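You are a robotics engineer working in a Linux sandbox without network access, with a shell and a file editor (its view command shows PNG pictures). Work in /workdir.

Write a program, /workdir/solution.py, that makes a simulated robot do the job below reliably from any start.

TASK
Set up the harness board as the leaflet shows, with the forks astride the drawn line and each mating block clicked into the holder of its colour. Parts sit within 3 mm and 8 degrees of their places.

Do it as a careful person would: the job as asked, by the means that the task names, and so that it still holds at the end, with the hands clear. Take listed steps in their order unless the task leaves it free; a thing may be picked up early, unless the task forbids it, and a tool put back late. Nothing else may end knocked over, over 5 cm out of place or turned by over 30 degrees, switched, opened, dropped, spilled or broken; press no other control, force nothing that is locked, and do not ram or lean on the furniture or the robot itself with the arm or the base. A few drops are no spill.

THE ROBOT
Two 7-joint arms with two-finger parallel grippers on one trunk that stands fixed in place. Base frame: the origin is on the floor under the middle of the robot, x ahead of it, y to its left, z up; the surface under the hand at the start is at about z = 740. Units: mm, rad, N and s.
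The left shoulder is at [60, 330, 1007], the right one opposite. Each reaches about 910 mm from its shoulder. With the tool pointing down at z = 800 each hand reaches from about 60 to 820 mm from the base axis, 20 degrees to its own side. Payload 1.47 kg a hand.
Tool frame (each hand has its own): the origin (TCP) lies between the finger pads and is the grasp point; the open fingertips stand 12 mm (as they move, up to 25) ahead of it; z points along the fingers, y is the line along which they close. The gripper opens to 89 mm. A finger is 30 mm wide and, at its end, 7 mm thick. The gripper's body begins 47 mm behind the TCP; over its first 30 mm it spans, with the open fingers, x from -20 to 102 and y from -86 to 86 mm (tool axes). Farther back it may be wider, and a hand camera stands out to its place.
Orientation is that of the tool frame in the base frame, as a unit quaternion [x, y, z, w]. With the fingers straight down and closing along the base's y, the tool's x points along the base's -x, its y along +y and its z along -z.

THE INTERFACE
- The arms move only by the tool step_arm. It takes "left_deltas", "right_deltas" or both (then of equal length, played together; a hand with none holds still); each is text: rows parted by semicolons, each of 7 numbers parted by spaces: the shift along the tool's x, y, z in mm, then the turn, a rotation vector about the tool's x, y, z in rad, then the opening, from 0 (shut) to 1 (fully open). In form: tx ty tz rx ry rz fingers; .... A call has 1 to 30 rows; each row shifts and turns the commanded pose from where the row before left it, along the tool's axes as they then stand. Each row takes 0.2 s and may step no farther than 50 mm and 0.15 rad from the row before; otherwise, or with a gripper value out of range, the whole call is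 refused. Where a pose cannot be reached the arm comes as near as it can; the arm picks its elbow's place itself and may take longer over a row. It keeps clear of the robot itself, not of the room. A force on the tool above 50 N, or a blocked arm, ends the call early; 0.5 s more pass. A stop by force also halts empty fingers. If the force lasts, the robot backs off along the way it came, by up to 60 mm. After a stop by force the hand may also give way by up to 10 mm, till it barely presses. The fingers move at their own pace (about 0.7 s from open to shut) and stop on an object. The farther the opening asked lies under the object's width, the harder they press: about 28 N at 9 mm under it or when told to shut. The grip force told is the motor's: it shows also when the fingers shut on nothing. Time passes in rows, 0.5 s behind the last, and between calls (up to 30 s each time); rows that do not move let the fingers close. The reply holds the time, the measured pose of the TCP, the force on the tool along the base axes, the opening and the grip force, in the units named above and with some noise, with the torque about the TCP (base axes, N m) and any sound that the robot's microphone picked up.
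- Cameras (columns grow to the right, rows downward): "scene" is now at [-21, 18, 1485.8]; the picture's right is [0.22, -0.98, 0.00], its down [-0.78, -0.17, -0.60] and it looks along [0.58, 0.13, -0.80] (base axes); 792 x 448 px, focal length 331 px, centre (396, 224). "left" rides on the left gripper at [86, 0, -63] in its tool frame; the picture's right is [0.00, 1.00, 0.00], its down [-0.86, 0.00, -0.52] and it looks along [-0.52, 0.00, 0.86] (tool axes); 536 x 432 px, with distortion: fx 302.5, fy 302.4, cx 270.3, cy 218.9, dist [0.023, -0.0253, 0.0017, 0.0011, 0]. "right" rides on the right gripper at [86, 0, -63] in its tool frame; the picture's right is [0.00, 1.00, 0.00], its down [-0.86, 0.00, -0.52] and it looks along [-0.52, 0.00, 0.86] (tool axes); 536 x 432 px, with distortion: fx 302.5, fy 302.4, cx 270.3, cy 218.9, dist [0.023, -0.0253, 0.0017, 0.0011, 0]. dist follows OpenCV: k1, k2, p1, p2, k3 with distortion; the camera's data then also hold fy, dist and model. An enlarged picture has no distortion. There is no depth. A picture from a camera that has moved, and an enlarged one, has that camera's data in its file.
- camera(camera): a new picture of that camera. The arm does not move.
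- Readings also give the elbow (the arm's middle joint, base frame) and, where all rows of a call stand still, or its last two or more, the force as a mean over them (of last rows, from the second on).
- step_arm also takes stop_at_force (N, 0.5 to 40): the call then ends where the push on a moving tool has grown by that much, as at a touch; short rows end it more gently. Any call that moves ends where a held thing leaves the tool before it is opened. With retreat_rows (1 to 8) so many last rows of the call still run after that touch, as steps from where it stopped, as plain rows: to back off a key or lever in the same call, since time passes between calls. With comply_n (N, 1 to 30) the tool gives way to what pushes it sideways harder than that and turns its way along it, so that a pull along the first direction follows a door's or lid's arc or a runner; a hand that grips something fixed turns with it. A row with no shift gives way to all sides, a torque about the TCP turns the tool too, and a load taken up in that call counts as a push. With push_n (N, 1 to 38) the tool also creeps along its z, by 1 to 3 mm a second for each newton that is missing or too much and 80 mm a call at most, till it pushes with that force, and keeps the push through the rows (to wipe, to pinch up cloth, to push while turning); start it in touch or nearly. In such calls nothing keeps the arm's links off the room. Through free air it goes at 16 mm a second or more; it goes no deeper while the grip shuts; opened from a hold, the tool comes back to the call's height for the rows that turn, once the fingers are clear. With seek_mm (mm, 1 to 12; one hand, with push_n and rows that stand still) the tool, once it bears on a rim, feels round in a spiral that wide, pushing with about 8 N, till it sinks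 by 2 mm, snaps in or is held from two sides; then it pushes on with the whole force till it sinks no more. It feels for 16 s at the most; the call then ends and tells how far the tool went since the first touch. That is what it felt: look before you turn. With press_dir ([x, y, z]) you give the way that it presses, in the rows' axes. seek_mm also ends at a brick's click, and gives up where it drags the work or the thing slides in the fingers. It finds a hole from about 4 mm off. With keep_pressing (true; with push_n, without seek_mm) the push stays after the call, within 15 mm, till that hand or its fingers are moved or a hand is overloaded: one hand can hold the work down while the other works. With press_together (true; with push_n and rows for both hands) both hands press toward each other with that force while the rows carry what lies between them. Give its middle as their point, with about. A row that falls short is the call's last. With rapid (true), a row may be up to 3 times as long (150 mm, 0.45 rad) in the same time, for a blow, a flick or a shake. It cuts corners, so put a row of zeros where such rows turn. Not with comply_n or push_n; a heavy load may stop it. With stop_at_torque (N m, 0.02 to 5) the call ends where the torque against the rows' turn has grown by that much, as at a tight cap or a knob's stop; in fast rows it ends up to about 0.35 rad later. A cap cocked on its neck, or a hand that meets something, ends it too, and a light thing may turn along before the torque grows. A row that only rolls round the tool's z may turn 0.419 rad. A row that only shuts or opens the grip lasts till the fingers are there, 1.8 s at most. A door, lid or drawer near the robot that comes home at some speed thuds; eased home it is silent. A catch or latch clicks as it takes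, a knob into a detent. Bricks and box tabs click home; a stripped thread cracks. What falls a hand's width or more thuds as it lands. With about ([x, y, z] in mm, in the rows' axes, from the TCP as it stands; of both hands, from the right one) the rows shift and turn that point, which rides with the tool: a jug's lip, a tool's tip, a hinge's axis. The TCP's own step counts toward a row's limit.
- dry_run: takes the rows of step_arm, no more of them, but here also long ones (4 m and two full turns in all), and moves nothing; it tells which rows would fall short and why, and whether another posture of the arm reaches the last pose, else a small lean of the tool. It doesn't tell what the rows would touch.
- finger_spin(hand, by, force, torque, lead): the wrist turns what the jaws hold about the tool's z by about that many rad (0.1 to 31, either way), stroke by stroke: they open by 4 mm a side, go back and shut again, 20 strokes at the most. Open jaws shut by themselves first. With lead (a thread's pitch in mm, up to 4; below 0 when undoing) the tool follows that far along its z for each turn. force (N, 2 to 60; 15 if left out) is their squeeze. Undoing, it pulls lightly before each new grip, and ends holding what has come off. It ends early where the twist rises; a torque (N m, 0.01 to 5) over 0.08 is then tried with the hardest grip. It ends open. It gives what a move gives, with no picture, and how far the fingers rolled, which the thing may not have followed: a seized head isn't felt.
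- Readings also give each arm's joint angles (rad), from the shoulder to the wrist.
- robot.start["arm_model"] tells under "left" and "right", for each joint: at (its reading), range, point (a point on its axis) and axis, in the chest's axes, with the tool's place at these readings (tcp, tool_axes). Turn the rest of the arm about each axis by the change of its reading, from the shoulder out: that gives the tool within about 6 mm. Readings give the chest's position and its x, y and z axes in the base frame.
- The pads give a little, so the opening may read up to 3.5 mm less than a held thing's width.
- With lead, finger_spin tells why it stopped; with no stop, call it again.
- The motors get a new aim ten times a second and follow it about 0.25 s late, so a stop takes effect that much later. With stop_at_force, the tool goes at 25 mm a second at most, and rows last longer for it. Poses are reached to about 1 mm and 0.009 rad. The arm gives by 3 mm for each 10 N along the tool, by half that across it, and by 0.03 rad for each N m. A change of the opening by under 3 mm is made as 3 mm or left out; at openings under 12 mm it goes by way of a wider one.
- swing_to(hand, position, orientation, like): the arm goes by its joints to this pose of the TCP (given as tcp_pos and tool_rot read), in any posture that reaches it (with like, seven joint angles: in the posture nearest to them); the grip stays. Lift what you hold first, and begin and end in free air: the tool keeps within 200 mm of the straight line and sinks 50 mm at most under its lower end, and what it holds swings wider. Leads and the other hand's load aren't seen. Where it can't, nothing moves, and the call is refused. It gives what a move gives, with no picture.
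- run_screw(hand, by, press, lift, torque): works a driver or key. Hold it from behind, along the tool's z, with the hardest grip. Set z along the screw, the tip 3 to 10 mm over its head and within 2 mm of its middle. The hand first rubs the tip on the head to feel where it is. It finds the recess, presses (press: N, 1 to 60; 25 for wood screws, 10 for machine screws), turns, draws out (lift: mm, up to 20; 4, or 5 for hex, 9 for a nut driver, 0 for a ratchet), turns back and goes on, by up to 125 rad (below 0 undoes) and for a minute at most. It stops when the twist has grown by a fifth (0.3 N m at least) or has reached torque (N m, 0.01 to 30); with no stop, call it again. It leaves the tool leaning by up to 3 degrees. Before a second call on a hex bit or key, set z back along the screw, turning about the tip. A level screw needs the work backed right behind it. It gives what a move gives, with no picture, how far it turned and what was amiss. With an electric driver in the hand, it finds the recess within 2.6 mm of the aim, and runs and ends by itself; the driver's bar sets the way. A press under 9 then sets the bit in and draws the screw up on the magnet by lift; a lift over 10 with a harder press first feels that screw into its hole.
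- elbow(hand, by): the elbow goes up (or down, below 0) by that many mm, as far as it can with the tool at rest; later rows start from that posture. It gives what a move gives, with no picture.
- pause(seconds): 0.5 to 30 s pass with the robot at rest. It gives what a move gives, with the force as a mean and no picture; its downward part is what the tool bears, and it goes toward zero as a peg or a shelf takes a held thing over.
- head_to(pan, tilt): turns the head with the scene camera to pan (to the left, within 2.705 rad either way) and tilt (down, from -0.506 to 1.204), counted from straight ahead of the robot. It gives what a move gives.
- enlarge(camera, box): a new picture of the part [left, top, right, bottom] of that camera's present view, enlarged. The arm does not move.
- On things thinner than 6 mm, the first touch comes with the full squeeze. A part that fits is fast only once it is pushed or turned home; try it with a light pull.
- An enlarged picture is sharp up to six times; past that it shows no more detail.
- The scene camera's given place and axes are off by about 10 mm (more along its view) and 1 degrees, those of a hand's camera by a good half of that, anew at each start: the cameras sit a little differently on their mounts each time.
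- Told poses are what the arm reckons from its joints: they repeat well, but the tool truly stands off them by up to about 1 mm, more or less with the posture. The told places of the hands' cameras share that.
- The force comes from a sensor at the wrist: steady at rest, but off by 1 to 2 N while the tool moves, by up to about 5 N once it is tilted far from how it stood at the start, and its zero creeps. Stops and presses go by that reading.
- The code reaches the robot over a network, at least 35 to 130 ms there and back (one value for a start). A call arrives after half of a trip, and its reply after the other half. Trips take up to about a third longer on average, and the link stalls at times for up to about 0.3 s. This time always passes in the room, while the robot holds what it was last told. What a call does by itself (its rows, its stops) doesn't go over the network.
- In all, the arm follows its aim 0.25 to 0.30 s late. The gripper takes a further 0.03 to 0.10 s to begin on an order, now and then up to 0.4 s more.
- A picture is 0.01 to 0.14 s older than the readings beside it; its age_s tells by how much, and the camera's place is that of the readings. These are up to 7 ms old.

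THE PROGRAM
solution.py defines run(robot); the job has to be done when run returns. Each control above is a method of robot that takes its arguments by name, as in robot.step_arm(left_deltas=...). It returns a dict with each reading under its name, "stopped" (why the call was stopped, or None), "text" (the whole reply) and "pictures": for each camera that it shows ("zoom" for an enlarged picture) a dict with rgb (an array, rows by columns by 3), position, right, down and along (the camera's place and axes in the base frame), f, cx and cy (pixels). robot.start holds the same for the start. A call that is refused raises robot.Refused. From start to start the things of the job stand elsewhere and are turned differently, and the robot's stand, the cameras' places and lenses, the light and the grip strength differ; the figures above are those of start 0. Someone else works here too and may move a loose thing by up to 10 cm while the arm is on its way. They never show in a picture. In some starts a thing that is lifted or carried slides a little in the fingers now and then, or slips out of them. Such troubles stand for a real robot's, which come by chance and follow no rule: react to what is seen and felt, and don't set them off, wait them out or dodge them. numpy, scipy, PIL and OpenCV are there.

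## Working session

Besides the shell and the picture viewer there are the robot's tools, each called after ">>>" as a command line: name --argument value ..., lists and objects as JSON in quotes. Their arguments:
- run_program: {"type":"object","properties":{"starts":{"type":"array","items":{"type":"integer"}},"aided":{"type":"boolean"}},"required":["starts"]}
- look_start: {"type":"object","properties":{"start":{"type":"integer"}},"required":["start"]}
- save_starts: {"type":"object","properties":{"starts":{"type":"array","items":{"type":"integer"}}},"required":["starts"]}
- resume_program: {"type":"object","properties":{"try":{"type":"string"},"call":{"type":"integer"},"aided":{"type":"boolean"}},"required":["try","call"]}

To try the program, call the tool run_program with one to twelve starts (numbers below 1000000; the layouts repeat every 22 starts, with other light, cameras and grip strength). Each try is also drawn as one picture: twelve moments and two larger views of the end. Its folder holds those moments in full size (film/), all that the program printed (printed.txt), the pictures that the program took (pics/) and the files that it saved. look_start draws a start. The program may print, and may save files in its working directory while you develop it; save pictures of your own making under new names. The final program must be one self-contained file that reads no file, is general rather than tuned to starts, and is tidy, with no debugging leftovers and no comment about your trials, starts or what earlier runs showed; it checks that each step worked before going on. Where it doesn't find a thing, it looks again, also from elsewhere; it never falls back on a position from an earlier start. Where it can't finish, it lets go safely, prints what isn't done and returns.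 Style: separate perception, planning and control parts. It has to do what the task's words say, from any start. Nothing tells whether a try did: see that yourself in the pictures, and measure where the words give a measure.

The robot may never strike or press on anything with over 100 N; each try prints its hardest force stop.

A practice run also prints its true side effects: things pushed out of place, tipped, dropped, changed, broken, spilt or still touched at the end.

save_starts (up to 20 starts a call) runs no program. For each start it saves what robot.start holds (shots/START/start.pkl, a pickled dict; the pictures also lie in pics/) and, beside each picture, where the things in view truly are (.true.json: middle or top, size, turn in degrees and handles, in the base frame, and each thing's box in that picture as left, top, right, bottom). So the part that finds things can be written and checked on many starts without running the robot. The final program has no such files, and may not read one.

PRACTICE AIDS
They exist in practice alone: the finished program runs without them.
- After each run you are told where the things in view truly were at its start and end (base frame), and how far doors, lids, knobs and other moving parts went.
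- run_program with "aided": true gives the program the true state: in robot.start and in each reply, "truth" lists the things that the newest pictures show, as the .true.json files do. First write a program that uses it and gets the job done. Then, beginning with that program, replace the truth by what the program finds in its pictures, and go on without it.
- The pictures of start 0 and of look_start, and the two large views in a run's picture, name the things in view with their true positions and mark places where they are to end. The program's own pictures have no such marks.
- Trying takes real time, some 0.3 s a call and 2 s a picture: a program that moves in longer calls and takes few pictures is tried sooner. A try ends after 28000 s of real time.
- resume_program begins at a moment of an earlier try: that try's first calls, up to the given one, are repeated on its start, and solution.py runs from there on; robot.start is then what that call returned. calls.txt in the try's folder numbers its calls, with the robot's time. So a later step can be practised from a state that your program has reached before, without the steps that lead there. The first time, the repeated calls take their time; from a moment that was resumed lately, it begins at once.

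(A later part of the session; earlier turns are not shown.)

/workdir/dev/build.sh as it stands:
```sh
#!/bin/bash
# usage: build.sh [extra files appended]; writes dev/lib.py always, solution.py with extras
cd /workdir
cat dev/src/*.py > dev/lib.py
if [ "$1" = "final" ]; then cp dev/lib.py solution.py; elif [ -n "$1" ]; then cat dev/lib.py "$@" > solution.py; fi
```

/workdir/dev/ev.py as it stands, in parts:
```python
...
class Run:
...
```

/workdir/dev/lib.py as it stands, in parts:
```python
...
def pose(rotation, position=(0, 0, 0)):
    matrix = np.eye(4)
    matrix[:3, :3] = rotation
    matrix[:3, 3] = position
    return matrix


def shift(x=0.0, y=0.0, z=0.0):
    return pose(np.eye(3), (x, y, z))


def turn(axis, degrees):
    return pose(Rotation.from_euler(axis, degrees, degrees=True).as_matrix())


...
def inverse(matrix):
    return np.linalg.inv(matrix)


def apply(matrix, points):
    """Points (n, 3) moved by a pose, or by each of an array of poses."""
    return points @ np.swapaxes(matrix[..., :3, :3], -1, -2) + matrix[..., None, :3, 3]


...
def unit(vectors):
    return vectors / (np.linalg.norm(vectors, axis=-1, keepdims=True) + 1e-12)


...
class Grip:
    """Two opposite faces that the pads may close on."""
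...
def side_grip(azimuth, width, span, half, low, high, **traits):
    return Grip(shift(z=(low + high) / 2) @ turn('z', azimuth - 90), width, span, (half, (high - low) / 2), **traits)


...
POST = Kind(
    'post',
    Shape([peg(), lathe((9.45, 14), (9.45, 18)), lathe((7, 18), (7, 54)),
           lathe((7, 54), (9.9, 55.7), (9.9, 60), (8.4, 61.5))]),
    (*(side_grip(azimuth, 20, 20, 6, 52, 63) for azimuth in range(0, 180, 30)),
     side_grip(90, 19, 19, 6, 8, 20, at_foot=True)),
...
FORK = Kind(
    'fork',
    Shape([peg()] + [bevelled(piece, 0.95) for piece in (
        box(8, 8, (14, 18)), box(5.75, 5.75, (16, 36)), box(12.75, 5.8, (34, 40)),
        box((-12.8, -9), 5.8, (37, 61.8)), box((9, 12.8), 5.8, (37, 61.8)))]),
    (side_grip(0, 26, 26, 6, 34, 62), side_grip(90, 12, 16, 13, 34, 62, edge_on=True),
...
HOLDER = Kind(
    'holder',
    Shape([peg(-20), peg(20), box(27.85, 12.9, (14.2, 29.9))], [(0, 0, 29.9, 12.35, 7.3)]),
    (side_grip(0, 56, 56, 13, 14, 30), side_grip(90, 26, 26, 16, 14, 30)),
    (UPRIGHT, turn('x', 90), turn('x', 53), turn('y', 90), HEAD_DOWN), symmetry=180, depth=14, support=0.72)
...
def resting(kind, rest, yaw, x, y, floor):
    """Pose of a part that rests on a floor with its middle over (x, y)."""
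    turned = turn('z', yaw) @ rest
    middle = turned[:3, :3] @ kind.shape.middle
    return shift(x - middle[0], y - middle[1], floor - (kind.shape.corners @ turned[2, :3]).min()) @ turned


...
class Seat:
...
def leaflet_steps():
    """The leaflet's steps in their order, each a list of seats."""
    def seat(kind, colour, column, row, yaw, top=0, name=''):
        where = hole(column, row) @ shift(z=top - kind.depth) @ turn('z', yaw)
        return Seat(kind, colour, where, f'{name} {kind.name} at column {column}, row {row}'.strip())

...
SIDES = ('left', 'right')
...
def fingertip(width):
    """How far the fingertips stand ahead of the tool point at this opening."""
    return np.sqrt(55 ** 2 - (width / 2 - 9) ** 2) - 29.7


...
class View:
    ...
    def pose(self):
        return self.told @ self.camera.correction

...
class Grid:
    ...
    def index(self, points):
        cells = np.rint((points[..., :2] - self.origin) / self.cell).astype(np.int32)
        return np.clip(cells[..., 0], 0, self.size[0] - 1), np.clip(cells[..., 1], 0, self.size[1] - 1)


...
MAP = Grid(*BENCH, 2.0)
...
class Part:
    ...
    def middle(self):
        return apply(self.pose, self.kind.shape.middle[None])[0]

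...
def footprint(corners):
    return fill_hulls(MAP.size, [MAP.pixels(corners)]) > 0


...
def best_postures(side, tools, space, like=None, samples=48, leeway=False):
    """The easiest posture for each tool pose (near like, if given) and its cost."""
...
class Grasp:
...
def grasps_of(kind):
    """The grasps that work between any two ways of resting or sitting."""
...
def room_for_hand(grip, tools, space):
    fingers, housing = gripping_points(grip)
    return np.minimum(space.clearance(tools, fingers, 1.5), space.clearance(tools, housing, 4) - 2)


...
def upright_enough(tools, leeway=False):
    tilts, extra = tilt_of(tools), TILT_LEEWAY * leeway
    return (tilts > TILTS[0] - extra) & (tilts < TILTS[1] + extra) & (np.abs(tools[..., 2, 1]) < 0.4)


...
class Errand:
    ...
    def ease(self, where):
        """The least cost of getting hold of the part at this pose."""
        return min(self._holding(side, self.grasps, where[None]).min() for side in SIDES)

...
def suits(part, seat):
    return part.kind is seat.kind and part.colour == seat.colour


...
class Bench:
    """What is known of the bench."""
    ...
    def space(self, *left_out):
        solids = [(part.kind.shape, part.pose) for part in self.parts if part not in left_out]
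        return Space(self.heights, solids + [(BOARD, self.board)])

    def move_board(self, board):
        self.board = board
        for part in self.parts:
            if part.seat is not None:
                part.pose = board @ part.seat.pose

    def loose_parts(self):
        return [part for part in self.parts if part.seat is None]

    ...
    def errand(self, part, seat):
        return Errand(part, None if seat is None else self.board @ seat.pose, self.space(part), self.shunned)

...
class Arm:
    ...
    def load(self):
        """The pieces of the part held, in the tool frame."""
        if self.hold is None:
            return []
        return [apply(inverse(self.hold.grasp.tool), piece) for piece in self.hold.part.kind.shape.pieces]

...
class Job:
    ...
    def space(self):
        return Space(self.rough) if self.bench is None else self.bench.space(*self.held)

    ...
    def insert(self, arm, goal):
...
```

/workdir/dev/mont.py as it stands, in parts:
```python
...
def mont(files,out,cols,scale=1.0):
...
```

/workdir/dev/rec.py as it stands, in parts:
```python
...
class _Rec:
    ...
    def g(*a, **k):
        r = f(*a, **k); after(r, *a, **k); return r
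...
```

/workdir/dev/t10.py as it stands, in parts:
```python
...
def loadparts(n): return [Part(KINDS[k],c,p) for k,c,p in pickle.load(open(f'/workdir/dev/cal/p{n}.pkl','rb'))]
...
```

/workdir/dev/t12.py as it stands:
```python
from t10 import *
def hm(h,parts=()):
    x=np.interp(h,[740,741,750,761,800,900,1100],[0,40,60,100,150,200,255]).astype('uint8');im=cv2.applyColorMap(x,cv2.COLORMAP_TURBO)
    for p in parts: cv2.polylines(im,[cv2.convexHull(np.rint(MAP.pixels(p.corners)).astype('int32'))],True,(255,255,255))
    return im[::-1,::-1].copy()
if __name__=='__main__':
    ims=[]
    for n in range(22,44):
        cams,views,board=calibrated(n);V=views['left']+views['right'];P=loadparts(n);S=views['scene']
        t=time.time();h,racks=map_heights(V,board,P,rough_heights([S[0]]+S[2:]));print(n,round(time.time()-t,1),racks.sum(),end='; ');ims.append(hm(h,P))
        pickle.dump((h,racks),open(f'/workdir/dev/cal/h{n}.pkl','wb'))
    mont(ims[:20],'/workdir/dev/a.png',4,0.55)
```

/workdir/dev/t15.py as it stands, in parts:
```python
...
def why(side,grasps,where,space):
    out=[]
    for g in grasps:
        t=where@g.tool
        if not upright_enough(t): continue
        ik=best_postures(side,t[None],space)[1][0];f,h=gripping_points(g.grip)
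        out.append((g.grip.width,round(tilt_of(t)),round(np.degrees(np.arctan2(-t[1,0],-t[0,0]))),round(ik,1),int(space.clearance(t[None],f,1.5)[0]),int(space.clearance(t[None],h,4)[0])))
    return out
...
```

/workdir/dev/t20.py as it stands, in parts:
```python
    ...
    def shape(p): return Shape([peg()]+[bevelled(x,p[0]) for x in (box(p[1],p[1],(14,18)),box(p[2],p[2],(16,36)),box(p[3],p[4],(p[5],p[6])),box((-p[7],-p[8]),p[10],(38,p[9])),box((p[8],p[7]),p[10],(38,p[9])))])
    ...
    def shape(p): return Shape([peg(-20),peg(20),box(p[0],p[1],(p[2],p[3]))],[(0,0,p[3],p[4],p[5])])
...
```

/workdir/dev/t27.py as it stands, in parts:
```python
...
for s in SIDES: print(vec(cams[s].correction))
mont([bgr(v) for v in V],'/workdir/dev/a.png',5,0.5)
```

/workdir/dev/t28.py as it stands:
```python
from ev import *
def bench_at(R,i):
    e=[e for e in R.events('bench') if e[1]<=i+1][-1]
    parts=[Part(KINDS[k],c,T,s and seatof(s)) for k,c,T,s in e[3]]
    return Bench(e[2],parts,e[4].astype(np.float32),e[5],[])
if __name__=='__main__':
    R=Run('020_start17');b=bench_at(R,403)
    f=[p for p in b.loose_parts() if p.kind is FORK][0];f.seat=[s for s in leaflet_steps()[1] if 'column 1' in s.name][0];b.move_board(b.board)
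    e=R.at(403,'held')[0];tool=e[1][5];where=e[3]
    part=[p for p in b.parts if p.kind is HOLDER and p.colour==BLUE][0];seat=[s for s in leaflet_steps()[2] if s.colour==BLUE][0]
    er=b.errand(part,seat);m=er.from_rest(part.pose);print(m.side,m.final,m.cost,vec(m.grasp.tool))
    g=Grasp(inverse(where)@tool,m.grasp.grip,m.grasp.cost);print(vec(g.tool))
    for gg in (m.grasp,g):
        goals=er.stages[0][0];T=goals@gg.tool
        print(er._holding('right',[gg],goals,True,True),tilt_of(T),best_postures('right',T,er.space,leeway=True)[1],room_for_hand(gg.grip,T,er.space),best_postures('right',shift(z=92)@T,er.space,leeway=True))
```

```bash
cd /workdir; export OMP_NUM_THREADS=1 OPENBLAS_NUM_THREADS=1; cat > dev/t30.py <<'E'
from t28 import *
from t15 import why
R=Run(sys.argv[1]);b=bench_at(R,int(sys.argv[2]))
for p in b.parts: print(p.kind.name,p.colour,p.middle.round(),'up',p.pose[:3,2].round(2),p.seat and p.seat.name)
x,y=map(float,sys.argv[3].split(','))
p=min(b.parts,key=lambda p:np.linalg.norm(p.middle[:2]-(x,y)))
e=b.errand(p,None)
for s in SIDES:
    w=[o for o in why(s,e.grasps,p.pose,e.space)]
    print(s,len(w),sum(np.isfinite(o[3]) for o in w))
    print(' ',sorted(set(o for o in w if np.isfinite(o[3])),key=lambda o:-min(o[4],o[5]-2))[:10])
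    print(' noik',sorted(set(o for o in w if not np.isfinite(o[3])),key=lambda o:-min(o[4],o[5]-2))[:10])
h=b.space().heights
im=cv2.applyColorMap(np.clip((h-740)*3,0,255).astype(np.uint8),cv2.COLORMAP_JET)
c=MAP.index(np.array([[x,y,0]]));print(c,MAP.cell,MAP.size)
r,cc=int(c[0][0]),int(c[1][0]);n=int(200/MAP.cell)
im=im[max(r-n,0):r+n,max(cc-n,0):cc+n]
cv2.imwrite('/workdir/dev/a.png',cv2.resize(im,None,fx=3*MAP.cell/1.5,fy=3*MAP.cell/1.5,interpolation=cv2.INTER_NEAREST))
E
cd dev; python t30.py 024_start65 196 755,114; cat src/26_map.py
```

```text
post 7 [586.  50. 777.] up [0. 0. 1.] post at column 4, row 2
post 7 [666. 210. 777.] up [0. 0. 1.] post at column 0, row 0
post 7 [666. 130. 777.] up [0. 0. 1.] post at column 2, row 0
holder 4 [ 670. -278.  755.] up [ 0. -0.  1.] None
holder 6 [ 755. -280.  755.] up [-0. -0.  1.] None
holder 5 [371. -36. 755.] up [-0.  0.  1.] None
block 4 [728.  77. 749.] up [0.83 0.56 0.  ] None
fork 8 [415. 291. 771.] up [-0. -0.  1.] None
block 6 [ 389. -121.  749.] up [ 0.49 -0.87 -0.  ] None
fork 8 [345. 132. 771.] up [-0.  0.  1.] None
fork 8 [419. 214. 771.] up [ 0. -0.  1.] None
fork 8 [426. 136. 771.] up [-0.  0.  1.] None
post 7 [754. 114. 750.] up [-0.96 -0.3   0.  ] None
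fork 8 [453.  65. 771.] up [0. 0. 1.] None
block 5 [ 587. -238.  749.] up [0.86 0.51 0.  ] None
left 40 26
  [(19, -13, 17, np.float64(0.5), 0, 13), (20, 13, -163, np.float64(0.0), 0, 3), (20, 0, 17, np.float64(0.8), 0, 39), (20, -13, 17, np.float64(0.0), 0, 1), (20, -26, 17, np.float64(0.1), 0, 0), (19, 13, -163, np.float64(0.5), 0, 0), (20, -39, 17, np.float64(0.2), 0, 0), (20, -26, 17, np.float64(0.0), 0, 0), (20, 51, -163, np.float64(0.5), 0, 0), (20, 39, -163, np.float64(0.2), 0, 0)]
 noik [(20, 13, 17, np.float64(inf), 0, 25), (20, 64, 17, np.float64(inf), 0, 0), (19, 13, 17, np.float64(inf), 1, 0), (20, -26, -163, np.float64(inf), 0, 0), (20, 26, 17, np.float64(inf), 0, 0), (19, -13, -163, np.float64(inf), 1, 0), (20, -39, -163, np.float64(inf), 0, 0), (20, 51, 17, np.float64(inf), 0, 0), (19, 0, -163, np.float64(inf), 0, 0), (20, -13, -163, np.float64(inf), 0, 0)]
right 40 14
  [(20, 51, -163, np.float64(0.6), 0, 0), (20, 26, -163, np.float64(0.7), 0, 0), (20, -26, 17, np.float64(0.8), 0, 0), (20, -26, 17, np.float64(0.6), 0, 0), (20, -39, 17, np.float64(0.1), 0, 0), (20, 26, -163, np.float64(0.4), 0, 0), (20, 51, -163, np.float64(0.5), 0, 0), (20, -26, 17, np.float64(0.4), 0, 0), (20, 26, -163, np.float64(0.6), 0, 0), (20, 39, -163, np.float64(0.1), 0, 0)]
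 noik [(20, 13, 17, np.float64(inf), 0, 25), (20, 13, -163, np.float64(inf), 0, 3), (19, -13, 17, np.float64(inf), 0, 13), (20, 0, 17, np.float64(inf), 0, 39), (20, -13, 17, np.float64(inf), 0, 1), (19, 13, 17, np.float64(inf), 1, 0), (20, 64, 17, np.float64(inf), 0, 0), (20, 26, 17, np.float64(inf), 0, 0), (20, -26, -163, np.float64(inf), 0, 0), (20, 51, 17, np.float64(inf), 0, 0)]
(array([302], dtype=int32), array([437], dtype=int32)) 2.0 (456, 761)


# ======================================================================
# Perception: what else stands on the bench
# ======================================================================

CEILING = 1100.0
WOOD_TOP = BOARD_Z
TALLEST_PART = 810.0
LEAFLET_LEAN = 25.0


def grown(mask, size):
    """The cells of the map within size mm of those in the mask."""
    return cv2.distanceTransform((~mask).astype(np.uint8), cv2.DIST_L2, 5) * MAP.cell <= size


def footprint(corners):
    return fill_hulls(MAP.size, [MAP.pixels(corners)]) > 0


def open_table(view):
    """The pixels that see through to the table; specks of its colour in a print don't count."""
    table = cv2.morphologyEx((view.labels == TABLE).astype(np.uint8), cv2.MORPH_OPEN, np.ones((2, 2)))
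    _, regions, stats, _ = cv2.connectedComponentsWithStats(table)
    return ((stats[:, cv2.CC_STAT_AREA] > 120)[regions] & (regions > 0)).astype(np.uint8)


def open_wood(view):
    """The pixels of the board and the racks: wood with table around it, unlike that in a print."""
    wood = np.isin(view.labels, (WOOD, RED)).astype(np.uint8)
    count, regions = cv2.connectedComponents(cv2.morphologyEx(wood, cv2.MORPH_CLOSE, np.ones((5, 5))))
    ring = (cv2.dilate(regions.astype(np.float32), np.ones((7, 7))).astype(int) * (regions == 0)).ravel()
    on_table = np.bincount(ring, open_table(view).ravel(), count) > 0.3 * np.bincount(ring, minlength=count)
    return (on_table[regions] & (regions > 0)).astype(np.uint8)


def carve(views, sights):
    """An upper bound on heights: space that a view sees through, at the pixels of its sight, is empty."""
    heights = np.full(MAP.size, CEILING, np.float32)
    for z in np.r_[np.arange(TABLE_Z, 810, 5), np.arange(815, CEILING, 20)]:
        empty = np.any([view.on_plane(sight, MAP, z) for view, sight in zip(views, sights)], axis=0)
        heights[empty & (heights > z)] = z
    heights = cv2.medianBlur(heights, 3)
    on_table = table_top(views)
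    far_edge = MAP.size[0] - on_table[::-1].argmax(0)
    heights[~on_table & (np.arange(MAP.size[0])[:, None] < far_edge - 10)] = TABLE_Z + 10
    return heights


def rough_heights(views):
    """Heights to stay above before the small things on the bench are known."""
    return np.maximum(carve(views, [open_table(view) | open_wood(view) for view in views]), TALLEST_PART)


def agreement(views, points):
    """The share of pairs of views that give a point the same colour class."""
    labels = np.array([view.labels_at(view.project(points)[0]) for view in views])
    counts = np.array([(labels == label).sum(0) for label in range(OTHER, HAND)])
    seen = counts.sum(0)
    return (counts * (counts - 1)).sum() / max((seen * (seen - 1)).sum(), 1)


def leaflets(views, heights):
    """For each leaflet that stands facing the robot, the cells under it and its height over them."""
    rows, columns = np.indices(MAP.size)
    inland = ~grown(~table_top(views), 40)
    count, regions = cv2.connectedComponents(((heights > TABLE_Z) & inland).astype(np.uint8))
    for card in (regions == region for region in range(1, count)):
        if (heights[card] == CEILING).sum() < 2000:
            continue
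        across = np.flatnonzero(card.any(0))
        front = card.argmax(0)[across]
        on_foot = np.abs(front - np.median(front)) < 15
        for limit in (6, 3):
            skew, offset = np.polyfit(across[on_foot], front[on_foot], 1)
            on_foot = np.abs(front - skew * across - offset) < limit
            if on_foot.sum() < 30:
                break
        else:
            behind = rows - skew * columns - offset
            sideways = columns + skew * behind
            under = (behind > -3) & (sideways > across[on_foot][0] - 2) & (sideways < across[on_foot][-1] + 2)
            face = TABLE_Z + np.maximum(behind, 0) * MAP.cell / np.tan(np.radians(LEAFLET_LEAN))
            low = np.nonzero(under & (behind > 0) & (face < 900))
            if agreement(views, np.c_[MAP.place(*low), face[low]][::5]) > 0.7:
                yield under, np.minimum(face * 1.05 - 0.05 * TABLE_Z + 6, CEILING)


def map_heights(views, board, parts, rough):
    """How high things other than the board and the parts stand, and where the racks are.

    The rough map from the head's camera fills in what the hands' cameras leave open.
    """
    heights = carve(views, [open_table(view) for view in views])
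    for part in parts:
        heights[grown(footprint(part.corners), 6)] = TABLE_Z
    heights = cv2.morphologyEx(heights, cv2.MORPH_OPEN, np.ones((3, 3)))
    by_board = grown(footprint(apply(board, BOARD.corners)), 10)
    racks = wood_tops(views) & ~by_board & ~grown(heights > 900, 10)
    heights = np.where(grown(racks, 6), np.minimum(heights, WOOD_TOP), heights)
    heights[by_board] = TABLE_Z
    heights[racks] = WOOD_TOP
    cards = list(leaflets(views, heights))
    heights = np.minimum(heights, cv2.dilate(rough, np.ones((31, 31))))
    for under, face in cards:
        heights[under] = face[under]
    return heights, racks
```

View /workdir/dev/a.png

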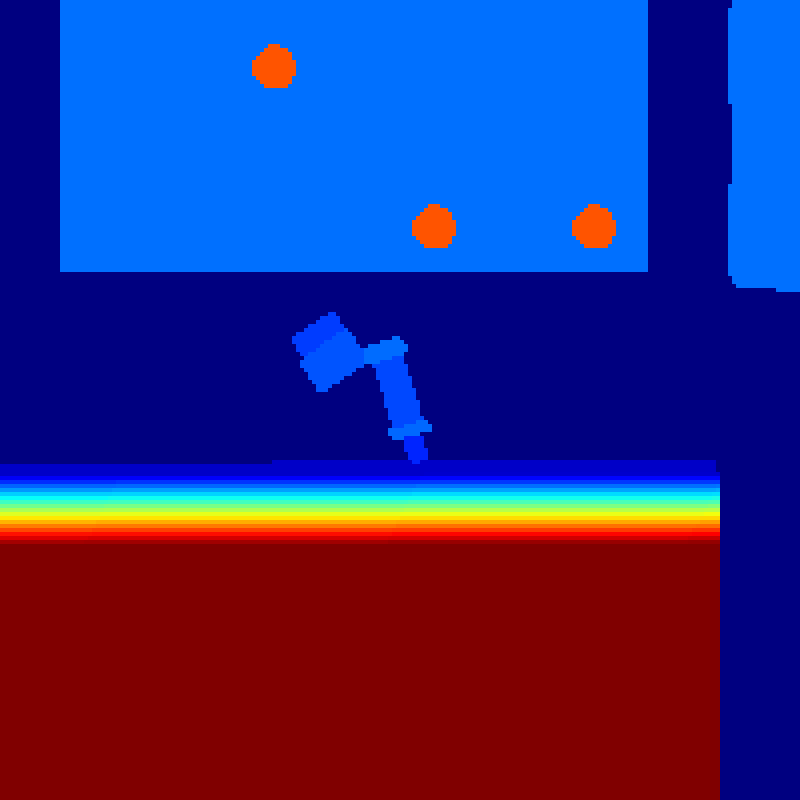

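```bash
cd /workdir/dev; cat t12.py | head -30; echo ----; cat t13.py; ls cal | tr '\n' ' '; cat src/24_parts.py
```

```text
from t10 import *
def hm(h,parts=()):
    x=np.interp(h,[740,741,750,761,800,900,1100],[0,40,60,100,150,200,255]).astype('uint8');im=cv2.applyColorMap(x,cv2.COLORMAP_TURBO)
    for p in parts: cv2.polylines(im,[cv2.convexHull(np.rint(MAP.pixels(p.corners)).astype('int32'))],True,(255,255,255))
    return im[::-1,::-1].copy()
if __name__=='__main__':
    ims=[]
    for n in range(22,44):
        cams,views,board=calibrated(n);V=views['left']+views['right'];P=loadparts(n);S=views['scene']
        t=time.time();h,racks=map_heights(V,board,P,rough_heights([S[0]]+S[2:]));print(n,round(time.time()-t,1),racks.sum(),end='; ');ims.append(hm(h,P))
        pickle.dump((h,racks),open(f'/workdir/dev/cal/h{n}.pkl','wb'))
    mont(ims[:20],'/workdir/dev/a.png',4,0.55)
----
from t10 import *
def simulate(n):
    cor,board=pickle.load(open(f'/workdir/dev/cal/{n}.pkl','rb'));h,racks=pickle.load(open(f'/workdir/dev/cal/h{n}.pkl','rb'))
    b=Bench(board,loadparts(n),h,racks,[]);out=[];t=time.time();hops=0
    for step in leaflet_steps():
        for it in range(16):
            seats=[s for s in step if not any(p.seat is s for p in b.parts) and any(p.kind is s.kind and p.colour==s.colour for p in b.loose_parts())]
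            if not seats: break
            r=plan_next(b,seats)
            if r is None: out.append('FAIL'+str([(p.kind.name,p.middle.round().tolist()) for p in b.loose_parts() if p.kind is step[0].kind]));break
            part,seat,m=r;hops+=1
            t0,t1=tilt_of(part.pose@m.grasp.tool),tilt_of(m.goal@m.grasp.tool)
            if not m.final or m.cost>5 or abs(t1)>15: out.append(f"{part.kind.name[0]}{m.side[0].upper()}{t0:.0f}{'>' if m.final else '~' if seat else '!'}{t1:.0f}({m.cost:.0f})")
            part.pose=m.goal
            if m.final: part.seat=seat
    return f'{n} {time.time()-t:.0f}s {hops}: '+' '.join(out)
if __name__=='__main__':
    from multiprocessing import Pool
    ns=[int(a) for a in sys.argv[1:]] or range(22,44)
    with Pool(2) as P:
        for r in P.imap(simulate,ns): print(r,flush=True)
22.pkl 23.pkl 24.pkl 25.pkl 26.pkl 27.pkl 28.pkl 29.pkl 30.pkl 31.pkl 32.pkl 33.pkl 34.pkl 35.pkl 36.pkl 37.pkl 38.pkl 39.pkl 40.pkl 41.pkl 42.pkl 43.pkl h22.pkl h23.pkl h24.pkl h25.pkl h26.pkl h27.pkl h28.pkl h29.pkl h30.pkl h31.pkl h32.pkl h33.pkl h34.pkl h35.pkl h36.pkl h37.pkl h38.pkl h39.pkl h40.pkl h41.pkl h42.pkl h43.pkl p22.pkl p23.pkl p24.pkl p25.pkl p26.pkl p27.pkl p28.pkl p29.pkl p30.pkl p31.pkl p32.pkl p33.pkl p34.pkl p35.pkl p36.pkl p37.pkl p38.pkl p39.pkl p40.pkl p41.pkl p42.pkl p43.pkl 

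# ======================================================================
# Perception: the parts
# ======================================================================

@dataclass(eq=False)
class Part:
    kind: Kind
    colour: int
    pose: np.ndarray
    seat: Seat = None   # where it is home, once it is

    @property
    def middle(self):
        return apply(self.pose, self.kind.shape.middle[None])[0]

    @property
    def corners(self):
        return apply(self.pose, self.kind.shape.corners)

    def hides(self, eye, points):
        """Whether the part stands between an eye and one of the points."""
        local = apply(inverse(self.pose), np.vstack([eye, points]))
        return bool((np.abs(self.kind.shape.first_hit(local[0], local[1:]) - 0.5) < 0.5).any())

    def holds(self, points, margin):
        """Which of the points lie in the box around the part."""
        local, corners = apply(inverse(self.pose), points), self.kind.shape.corners
        return ((local > corners.min(0) - margin) & (local < corners.max(0) + margin)).all(1)


def table_top(views):
    """The cells of the map that lie on the table."""
    green = np.any([view.on_plane(view.labels, MAP, TABLE_Z) == TABLE for view in views], axis=0)
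    _, regions, stats, _ = cv2.connectedComponentsWithStats(cv2.erode(green.astype(np.uint8), np.ones((15, 15))))
    wide = (regions > 0) & (stats[:, cv2.CC_STAT_AREA] > 1000)[regions]
    outline = fill_hulls(MAP.size, [np.argwhere(wide)[:, ::-1]] if wide.any() else [])
    return cv2.dilate(outline, np.ones((11, 11))) > 0


def colour_clouds(views, colours):
    """For each colour, the points over the table that nearly all views show in it."""
    clouds, on_table = {colour: [] for colour in colours}, table_top(views)
    for z in np.arange(TABLE_Z + 4, BOARD_Z + 62, 6):
        flat = np.array([view.on_plane(view.labels, MAP, z) for view in views])
        against = ((flat == TABLE) | (flat == WOOD) | (flat == PALE)).sum(0, dtype=np.uint8)
        for colour in colours:
            hits = (flat == colour).sum(0, dtype=np.uint8)
            places = MAP.place(*np.nonzero((hits >= 2) & (hits > 2 * against) & on_table))
            clouds[colour].append(np.c_[places, np.full(len(places), z)])
    return {colour: np.vstack(cloud) for colour, cloud in clouds.items()}


def lumps(cloud, limit):
    """The middles of the densest lumps in a cloud of points."""
    for _ in range(limit):
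        counts = np.zeros(MAP.size, np.float32)
        np.add.at(counts, MAP.index(cloud), 1)
        density = cv2.GaussianBlur(counts, (0, 0), 3)
        peak = np.unravel_index(density.argmax(), MAP.size)
        if density[peak] < 0.25:
            return
        regions = cv2.connectedComponents((density > 0.25 * density[peak]).astype(np.uint8))[1]
        distance = np.linalg.norm(cloud[:, :2] - MAP.place(*peak), axis=1)
        lump = (regions[MAP.index(cloud)] == regions[peak]) & (distance < 36)
        yield cloud[lump].mean(0)
        cloud = cloud[~lump & (distance > 16)]


def clearest_views(views, spot, count=6):
    """The nearest views that have a spot in sight."""
    around = spot + box(12, 12, 12)
    showing = [view for view in views if np.isin(view.labels_at(view.project(around)[0]), (UNSEEN, HAND)).sum() < 3]
    return sorted(showing, key=lambda view: np.linalg.norm(view.eye - spot) / view.f)[:count]


def slide_silhouettes(shape, colour, views, poses, spot, cell=1.5, reach=10):
    """Slide each pose, by up to reach cells, to where its silhouettes cover most of the colour.

    Returns the poses and their gains: the mean area of the colour less that of the background.
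    """
    half = 37
    window = Grid(spot[:2] - half * cell, spot[:2] + (half + 0.5) * cell, cell)
    margin = Grid(window.origin - reach * cell, spot[:2] + (half + reach + 0.5) * cell, cell)
    pieces = [apply(poses, piece) for piece in shape.pieces]
    spectrum = 0
    for view in views:
        eye = view.eye
        shadows = [window.pixels(eye + (p - eye) * (spot[2] - eye[2]) / (p[..., 2:] - eye[2])) for p in pieces]
        masks = np.array([fill_hulls(window.size, each) for each in zip(*shadows)], np.float32)
        seen = view.on_plane(view.evidence(colour), margin, spot[2]) * unit(eye - spot)[2]
        spectrum = spectrum + fft.rfft2(seen) * fft.rfft2(masks, margin.size).conj()
    gains = fft.irfft2(spectrum, margin.size)[:, :2 * reach + 1, :2 * reach + 1].reshape(len(poses), -1)
    slid = poses.copy()
    slid[:, :2, 3] += (np.c_[np.divmod(gains.argmax(1), 2 * reach + 1)] - reach) * cell
    return slid, gains.max(1) * cell ** 2 / len(views)


def resting_poses(kind, spot, by_wood):
    """The ways a part can rest with its middle near a spot: on the table, or also on or against wood."""
    ways = [(rest, TABLE_Z) for rest in kind.rests]
    if by_wood:
        ways += [(rest, BOARD_Z) for rest in kind.rests] + [(UPRIGHT, BOARD_Z - kind.depth)]
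        ways += [(turn('x', tilt), TABLE_Z) for tilt in (30, 65, 115)]
    poses = []
    for rest, floor in ways:
        turns = 360 if abs(rest[2, 2]) < 0.99 else 1 if kind.round else 180
        poses += [resting(kind, rest, yaw, *spot[:2], floor) for yaw in range(0, turns, 15)]
    poses = np.array(poses)
    above = spot[2] - apply(poses, kind.shape.middle[None])[:, 0, 2]
    return poses[(above > -16) & (above < 28)]


def cover(part, view):
    """Evidence for a part inside its silhouette and around it, and the area of a pixel in mm."""
    scale = view.f / np.linalg.norm(view.eye - part.middle)
    pixels = [view.project(piece, part.pose)[0] for piece in part.kind.shape.pieces]
    limits = view.labels.shape[::-1]
    left, top = np.clip(np.vstack(pixels).min(0) - 7 * scale, 0, limits).astype(int)
    right, bottom = np.clip(np.vstack(pixels).max(0) + 7 * scale, 0, limits).astype(int)
    weights = view.evidence(part.colour, np.s_[top:bottom, left:right])
    if not weights.size:
        return np.zeros(0), np.zeros(0), 0.0
    inside = fill_hulls(weights.shape, [piece - (left, top) for piece in pixels])
    distance = cv2.distanceTransform(1 - inside, cv2.DIST_L2, 3) / scale
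    core = cv2.erode(inside, np.ones((3, 3))) > 0
    return weights[core], weights[(distance > 2) & (distance < 6)], scale ** -2


def likeness(part, views):
    """How well a part's silhouettes match its colour, up to 1: filled with it, not ringed by it."""
    inside, around, areas = zip(*(cover(part, view) for view in views))
    filled = np.dot(areas, [w.sum() for w in inside])
    whole = np.dot(areas, [0.4 * len(w) + 0.6 * np.abs(w).sum() for w in inside])
    spilled = np.dot(areas, [(w == 1).sum() for w in around])
    return filled / max(whole, 1e-6) - 1.5 * spilled / max(np.dot(areas, [len(w) for w in around]), 1e-6)


def detail(part, views):
    """The share of a part's edges, inner ones included, that the views bear out."""
    return fit_shape(part.kind.shape, None, views, part.pose, (0.4,) * 6, reach=1, noise=0.4).support


def distinct(poses, gains, count):
    """The best few poses that aren't just neighbours of each other."""
    chosen = []
    for index in np.argsort(-gains):
        if len(chosen) == count or gains[index] < 0.85 * gains.max():
            break
        if all(poses[index][:3, 2] @ other[:3, 2] < 0.85 or abs(poses[index][2, 3] - other[2, 3]) > 4
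               for other in chosen):
            chosen.append(poses[index])
    return chosen


def identify(kind, colour, views, spot, by_wood):
    """The likeliest part of a kind at a spot and its score, up to 1; or None."""
    poses = resting_poses(kind, spot, by_wood)
    if not len(poses):
        return None
    poses, gains = slide_silhouettes(kind.shape, colour, views, poses, spot)
    starts = distinct(poses, gains, 3) if gains.max() > 60 else []
    if all(likeness(Part(kind, colour, start), views) < 0.3 for start in starts):
        return None
    doubts = [(4, 4, 0.1, 0.1, 0.1, 10)] + [(4, 4, 5, 10, 10, 10)] * by_wood
    scored = []
    for start in starts:
        for freedom, doubt in enumerate(doubts):
            fit = fit_shape(kind.shape, colour, views, start, doubt, reach=4, noise=0.4)
            part, start = Part(kind, colour, fit.pose), fit.pose
            scored.append(((likeness(part, views) + fit.support + detail(part, views)) / 3 - 0.03 * freedom, part))
    score, part = max(scored, key=lambda entry: entry[0])
    return (score, part) if score > (0.61 if colour == DARK else 0.5) else None


def wood_tops(views):
    """The cells of the map where the board or a rack has its top."""
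    flat = np.array([view.on_plane(view.labels, MAP, BOARD_Z) for view in views])
    wood, table = (flat == WOOD).sum(0), (flat == TABLE).sum(0)
    tops = cv2.morphologyEx(((wood >= 2) & (wood > 4 * table)).astype(np.uint8), cv2.MORPH_CLOSE, np.ones((7, 7)))
    return cv2.morphologyEx(tops, cv2.MORPH_OPEN, np.ones((13, 13))) > 0


def find_parts(views, board, wanted, known=()):
    """Find the wanted parts, a list of (kind, colour), besides those that are known."""
    by_wood = cv2.dilate(wood_tops(views).astype(np.uint8), np.ones((25, 25))) > 0
    candidates = []
    for colour, cloud in colour_clouds(views, {colour for _, colour in wanted}).items():
        keep = (np.abs(apply(inverse(board), cloud)[:, :2]) > np.add(BOARD_HALF, 3)).any(1)
        keep |= cloud[:, 2] > BOARD_Z + 3
        for part in known:
            keep &= ~part.holds(cloud, 5)
        for spot in lumps(cloud[keep], 40):
            clearest = clearest_views(views, spot)
            candidates += [identify(kind, colour, clearest, spot, bool(by_wood[MAP.index(spot)]))
                           for kind in KINDS if (kind, colour) in wanted and len(clearest) >= 2]
    parts, left = [], list(wanted)
    candidates = list(filter(None, candidates))
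    for score, part in sorted(candidates, key=lambda entry: -entry[0]):
        twin = any(other.colour == part.colour and other.holds(part.middle[None], 2)[0] for other in [*parts, *known])
        if not twin and (part.kind, part.colour) in left:
            left.remove((part.kind, part.colour))
            parts.append(part)
    return parts
```

```bash
cd /workdir/dev; export OMP_NUM_THREADS=1 OPENBLAS_NUM_THREADS=1; cat > t31.py <<'E'
from t12 import *
def staged(n,rng):
    cor,board=pickle.load(open(f'/workdir/dev/cal/{n}.pkl','rb'));h,racks=pickle.load(open(f'/workdir/dev/cal/h{n}.pkl','rb'))
    b=Bench(board,loadparts(n),h,racks,[]);seats=[s for st in leaflet_steps() for s in sorted(st,key=b.remoteness,reverse=True)]
    k=rng.integers(15)
    for s in seats[:k+1]:
        q=[q for q in b.loose_parts() if suits(q,s)]
        p=q[rng.integers(len(q))]
        if s is not seats[k]: p.seat=s
    b.move_board(board);return b,p,seats[k]
def hits(part,H,floor):
    return any(H[footprint(apply(part.pose,pc))].max(initial=0)>max(apply(part.pose,pc)[:,2].min(),floor)+1 for pc in part.kind.shape.pieces)
def case(n,seed):
    rng=np.random.default_rng([n,seed]);b,p,seat=staged(n,rng);H=b.space(p).heights;a=p.middle[:2];g=(b.board@seat.pose)[:2,3]
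    for it in range(200):
        t=np.clip(rng.uniform(-0.7,1.5),0,1);xy=a+t*(g-a)+rng.normal(0,22,2)
        ri=rng.choice([1,1,1,2]) if p.kind is FORK else 1 if p.kind is POST else rng.choice([0,1,1,4]) if p.kind is HOLDER else rng.choice([0,1,1,1,2,3])
        floor=760. if 755<H[MAP.index(np.r_[xy,0])]<762 else 740.
        yaw=rng.uniform(0,360);p.pose=resting(p.kind,p.kind.rests[ri],yaw,*xy,floor)
        if not hits(p,H,floor): break
    d=(turn('z',yaw)[:3,0]*rng.choice([-1,1]) if p.kind is POST else turn('z',rng.uniform(0,360))[:3,0])
    for s in range(int(rng.uniform(0,120 if p.kind is POST else 30))):
        old=p.pose;p.pose=shift(*d)@p.pose
        if hits(p,H,floor) or H[MAP.index(p.middle)]<floor-6: p.pose=old;break
    return b,p,seat
def test(a):
    b,p,seat=case(*a)
    if np.isfinite(b.errand(p,None).ease(p.pose)): return a,'ok',p.kind.name
    for it in range(3):
        nb=[q for q in b.loose_parts() if 0<np.linalg.norm(q.middle-p.middle)<110 and np.isfinite(b.errand(q,None).ease(q.pose))]
        if not nb: break
        b.parts=[q for q in b.parts if q not in nb]
        if np.isfinite(b.errand(p,None).ease(p.pose)): return a,'nb',p.kind.name
    return a,'DEAD',p.kind.name
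def sheet(cs):
    ims=[]
    for a in cs:
        b,p,seat=case(*a);h=b.space().heights;im=hm(h,[p])[::-1,::-1];c=MAP.index(p.middle);im=np.pad(im,((50,50),(50,50),(0,0)))[c[0]:c[0]+100,c[1]:c[1]+100][::-1,::-1]
        im=cv2.resize(im,None,fx=2,fy=2,interpolation=0);cv2.putText(im,f'{a} {p.kind.name[0]} {p.middle[0]:.0f},{p.middle[1]:.0f}',(2,12),0,0.4,(255,255,255));ims.append(im)
    mont(ims,'/workdir/dev/a.png',7,1)
if __name__=='__main__':
    from multiprocessing import Pool
    cs=list(product(range(22,44),range(int(sys.argv[1])))) if sys.argv[1]!='dead' else pickle.load(open('dead.pkl','rb'))
    with Pool(2) as P: res=P.map(test,cs,4)
    print(Counter((r[2],r[1]) for r in res))
    dead=[r[0] for r in res if r[1]=='DEAD']
    if sys.argv[1]!='dead': pickle.dump(dead,open('dead.pkl','wb'))
    sheet(dead[:35])
E
./build.sh; time python t31.py 25
```

```text
multiprocessing.pool.RemoteTraceback: 
"""
Traceback (most recent call last):
  File "/workdir/dev/t31.py", line 27, in test
    b,p,seat=case(*a)
             ~~~~^^^^
  File "/workdir/dev/t31.py", line 14, in case
    rng=np.random.default_rng([n,seed]);b,p,seat=staged(n,rng);H=b.space(p).heights;a=p.middle[:2];g=(b.board@seat.pose)[:2,3]
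                                                 ~~~~~~^^^^^^^
  File "/workdir/dev/t31.py", line 8, in staged
    p=q[rng.integers(len(q))]
        ~~~~~~~~~~~~^^^^^^^^
  File "numpy/random/_generator.pyx", line 677, in numpy.random._generator.Generator.integers
  File "numpy/random/_bounded_integers.pyx", line 1334, in numpy.random._bounded_integers._rand_int64
ValueError: high <= 0
"""

The above exception was the direct cause of the following exception:

Traceback (most recent call last):
  File "/workdir/dev/t31.py", line 44, in <module>
    with Pool(2) as P: res=P.map(test,cs,4)
                           ~~~~~^^^^^^^^^^^
ValueError: high <= 0

real	2m0.377s
user	3m48.194s
sys	0m9.745s
```

View /workdir/dev/a.png

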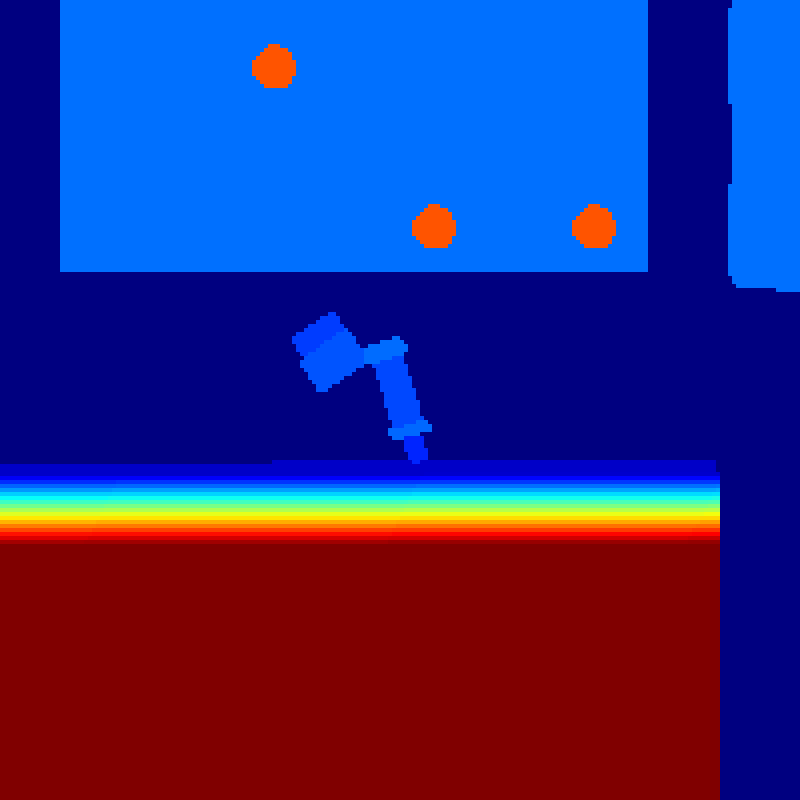

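```bash
cd /workdir/dev; export OMP_NUM_THREADS=1 OPENBLAS_NUM_THREADS=1; python - <<'E'
s=open('t31.py').read()
s=s.replace("    k=rng.integers(15)\n","    seats=[s for s in seats if sum(suits(q,s) for q in b.parts)>=sum(t.kind is s.kind and t.colour==s.colour for t in seats)];k=rng.integers(len(seats))\n")
open('t31.py','w').write(s)
E
time python t31.py 25
```

```text
Counter({('fork', 'ok'): 148, ('post', 'ok'): 135, ('holder', 'ok'): 115, ('block', 'ok'): 103, ('fork', 'DEAD'): 20, ('post', 'DEAD'): 13, ('post', 'nb'): 5, ('block', 'DEAD'): 5, ('holder', 'DEAD'): 5, ('block', 'nb'): 1})
real	2m20.971s
user	4m25.013s
sys	0m0.393s
```

View /workdir/dev/a.png

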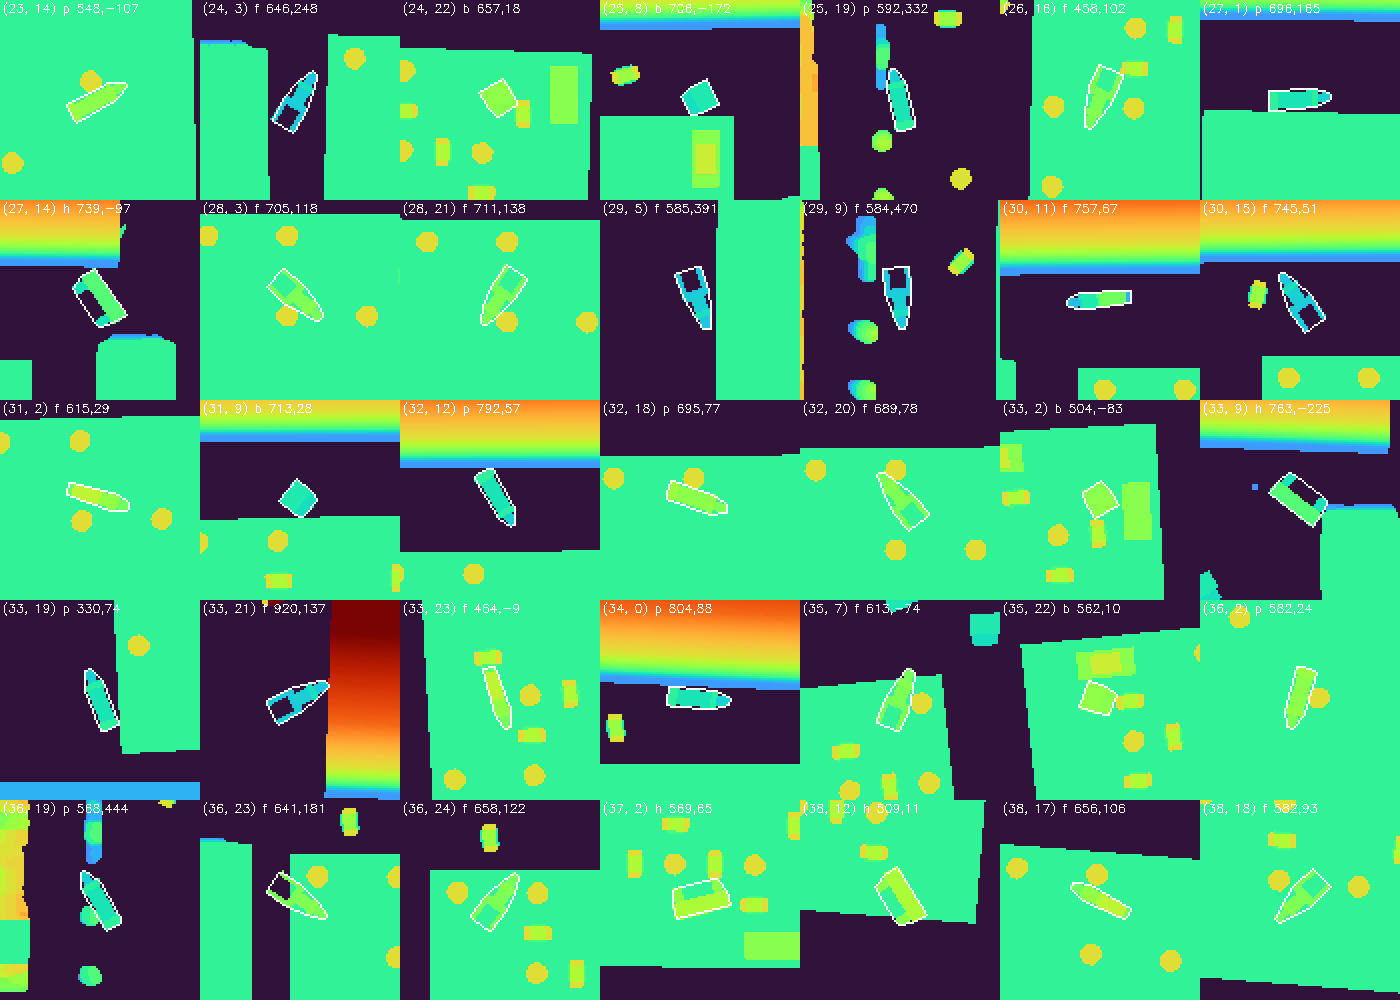

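```bash
cd /workdir/dev; export OMP_NUM_THREADS=1 OPENBLAS_NUM_THREADS=1; cat > t32.py <<'E'
from t31 import *
import lib
def endgrip(L,half): return Grip(shift(z=L/2)@turn('x',90),L,L,half,at_foot=True)
extra={'end':{POST:[endgrip(61.5,(6,6))],FORK:[endgrip(61.8,(6,6))]},'shaft':{POST:[side_grip(90,14,20,6,22,50,at_foot=True)],FORK:[side_grip(a,12,16,6,20,34,at_foot=True) for a in (0,)]}}
def grasps_with(kind,grips):
    k=replace(kind,grips=tuple(kind.grips)+tuple(grips));return [g for g in grasps_of(k) if g.grip in grips]
G={(m,k):grasps_with(k,v) for m,d in extra.items() for k,v in d.items()}
def feasible(e,p,grasps,slides=(0,),play=7,margin=2):
    for grip in {g.grip for g in grasps}:
        T=np.array([p.pose@g.tool for g in grasps if g.grip is grip]);T=T[upright_enough(T)]
        if not len(T): continue
        d=unit(np.cross([0,0,1.],T[:,:3,1]));TT=[]
        for s in slides:
            t=T.copy();t[:,:3,3]+=s*d
            face=np.array(list(product(*(np.arange(0.5 - half, half) for half in grip.half))));face=apply(p.pose@e.spin@grip.frame,np.insert(face,1,0,axis=1))
            rel=apply(inverse(t),face);ok=((np.abs(rel[...,0])<15)&(rel[...,2]<fingertip(grip.width))).sum(1)>45
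            TT.append(t[ok])
        T=np.vstack(TT)
        if not len(T): continue
        T=T[room_for_hand(replace(grip,span=grip.span+play-7),T,e.space)>=margin]
        if len(T) and any(np.isfinite(best_postures(s,T,e.space)[1]).any() for s in SIDES): return True
    return False
def ev(a):
    b,p,seat=case(*a);e=b.errand(p,None);sp=lambda gs:[Grasp(e.spin@g.tool,g.grip,g.cost) for g in gs]
    E,S=(sp(G.get((m,p.kind),[])) for m in ('end','shaft'));N=e.grasps;SL=(0,-6,6,-12,12,-18,18)
    r=dict(end=feasible(e,p,E),shaft=feasible(e,p,S),slide=feasible(e,p,N,SL),play=feasible(e,p,N,play=4,margin=1),
      end_slide=feasible(e,p,N+E,SL),all_=feasible(e,p,N+E+S,SL),allplay=feasible(e,p,N+E+S,SL,4,1))
    b.parts=[q for q in b.parts if q is p or not(q.seat and q.kind in(POST,FORK) and np.linalg.norm(q.middle-p.middle)<70)]
    r['unseat']=bool(np.isfinite(b.errand(p,None).ease(p.pose)));r['end_slide_unseat']=r['end_slide'] or r['unseat']
    return a,r
if __name__=='__main__':
    from multiprocessing import Pool
    with Pool(2) as P: res=P.map(ev,pickle.load(open('dead.pkl','rb')),2)
    print(len(res),{k:sum(r[k] for a,r in res) for k in res[0][1]})
    sheet([a for a,r in res if not r['end_slide']][:35])
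E
time python t32.py
```

```text
43 {'end': 12, 'shaft': 3, 'slide': 15, 'play': 15, 'end_slide': 23, 'all_': 27, 'allplay': 36, 'unseat': 21, 'end_slide_unseat': 30}
real	0m50.567s
user	1m17.364s
sys	0m0.583s
```

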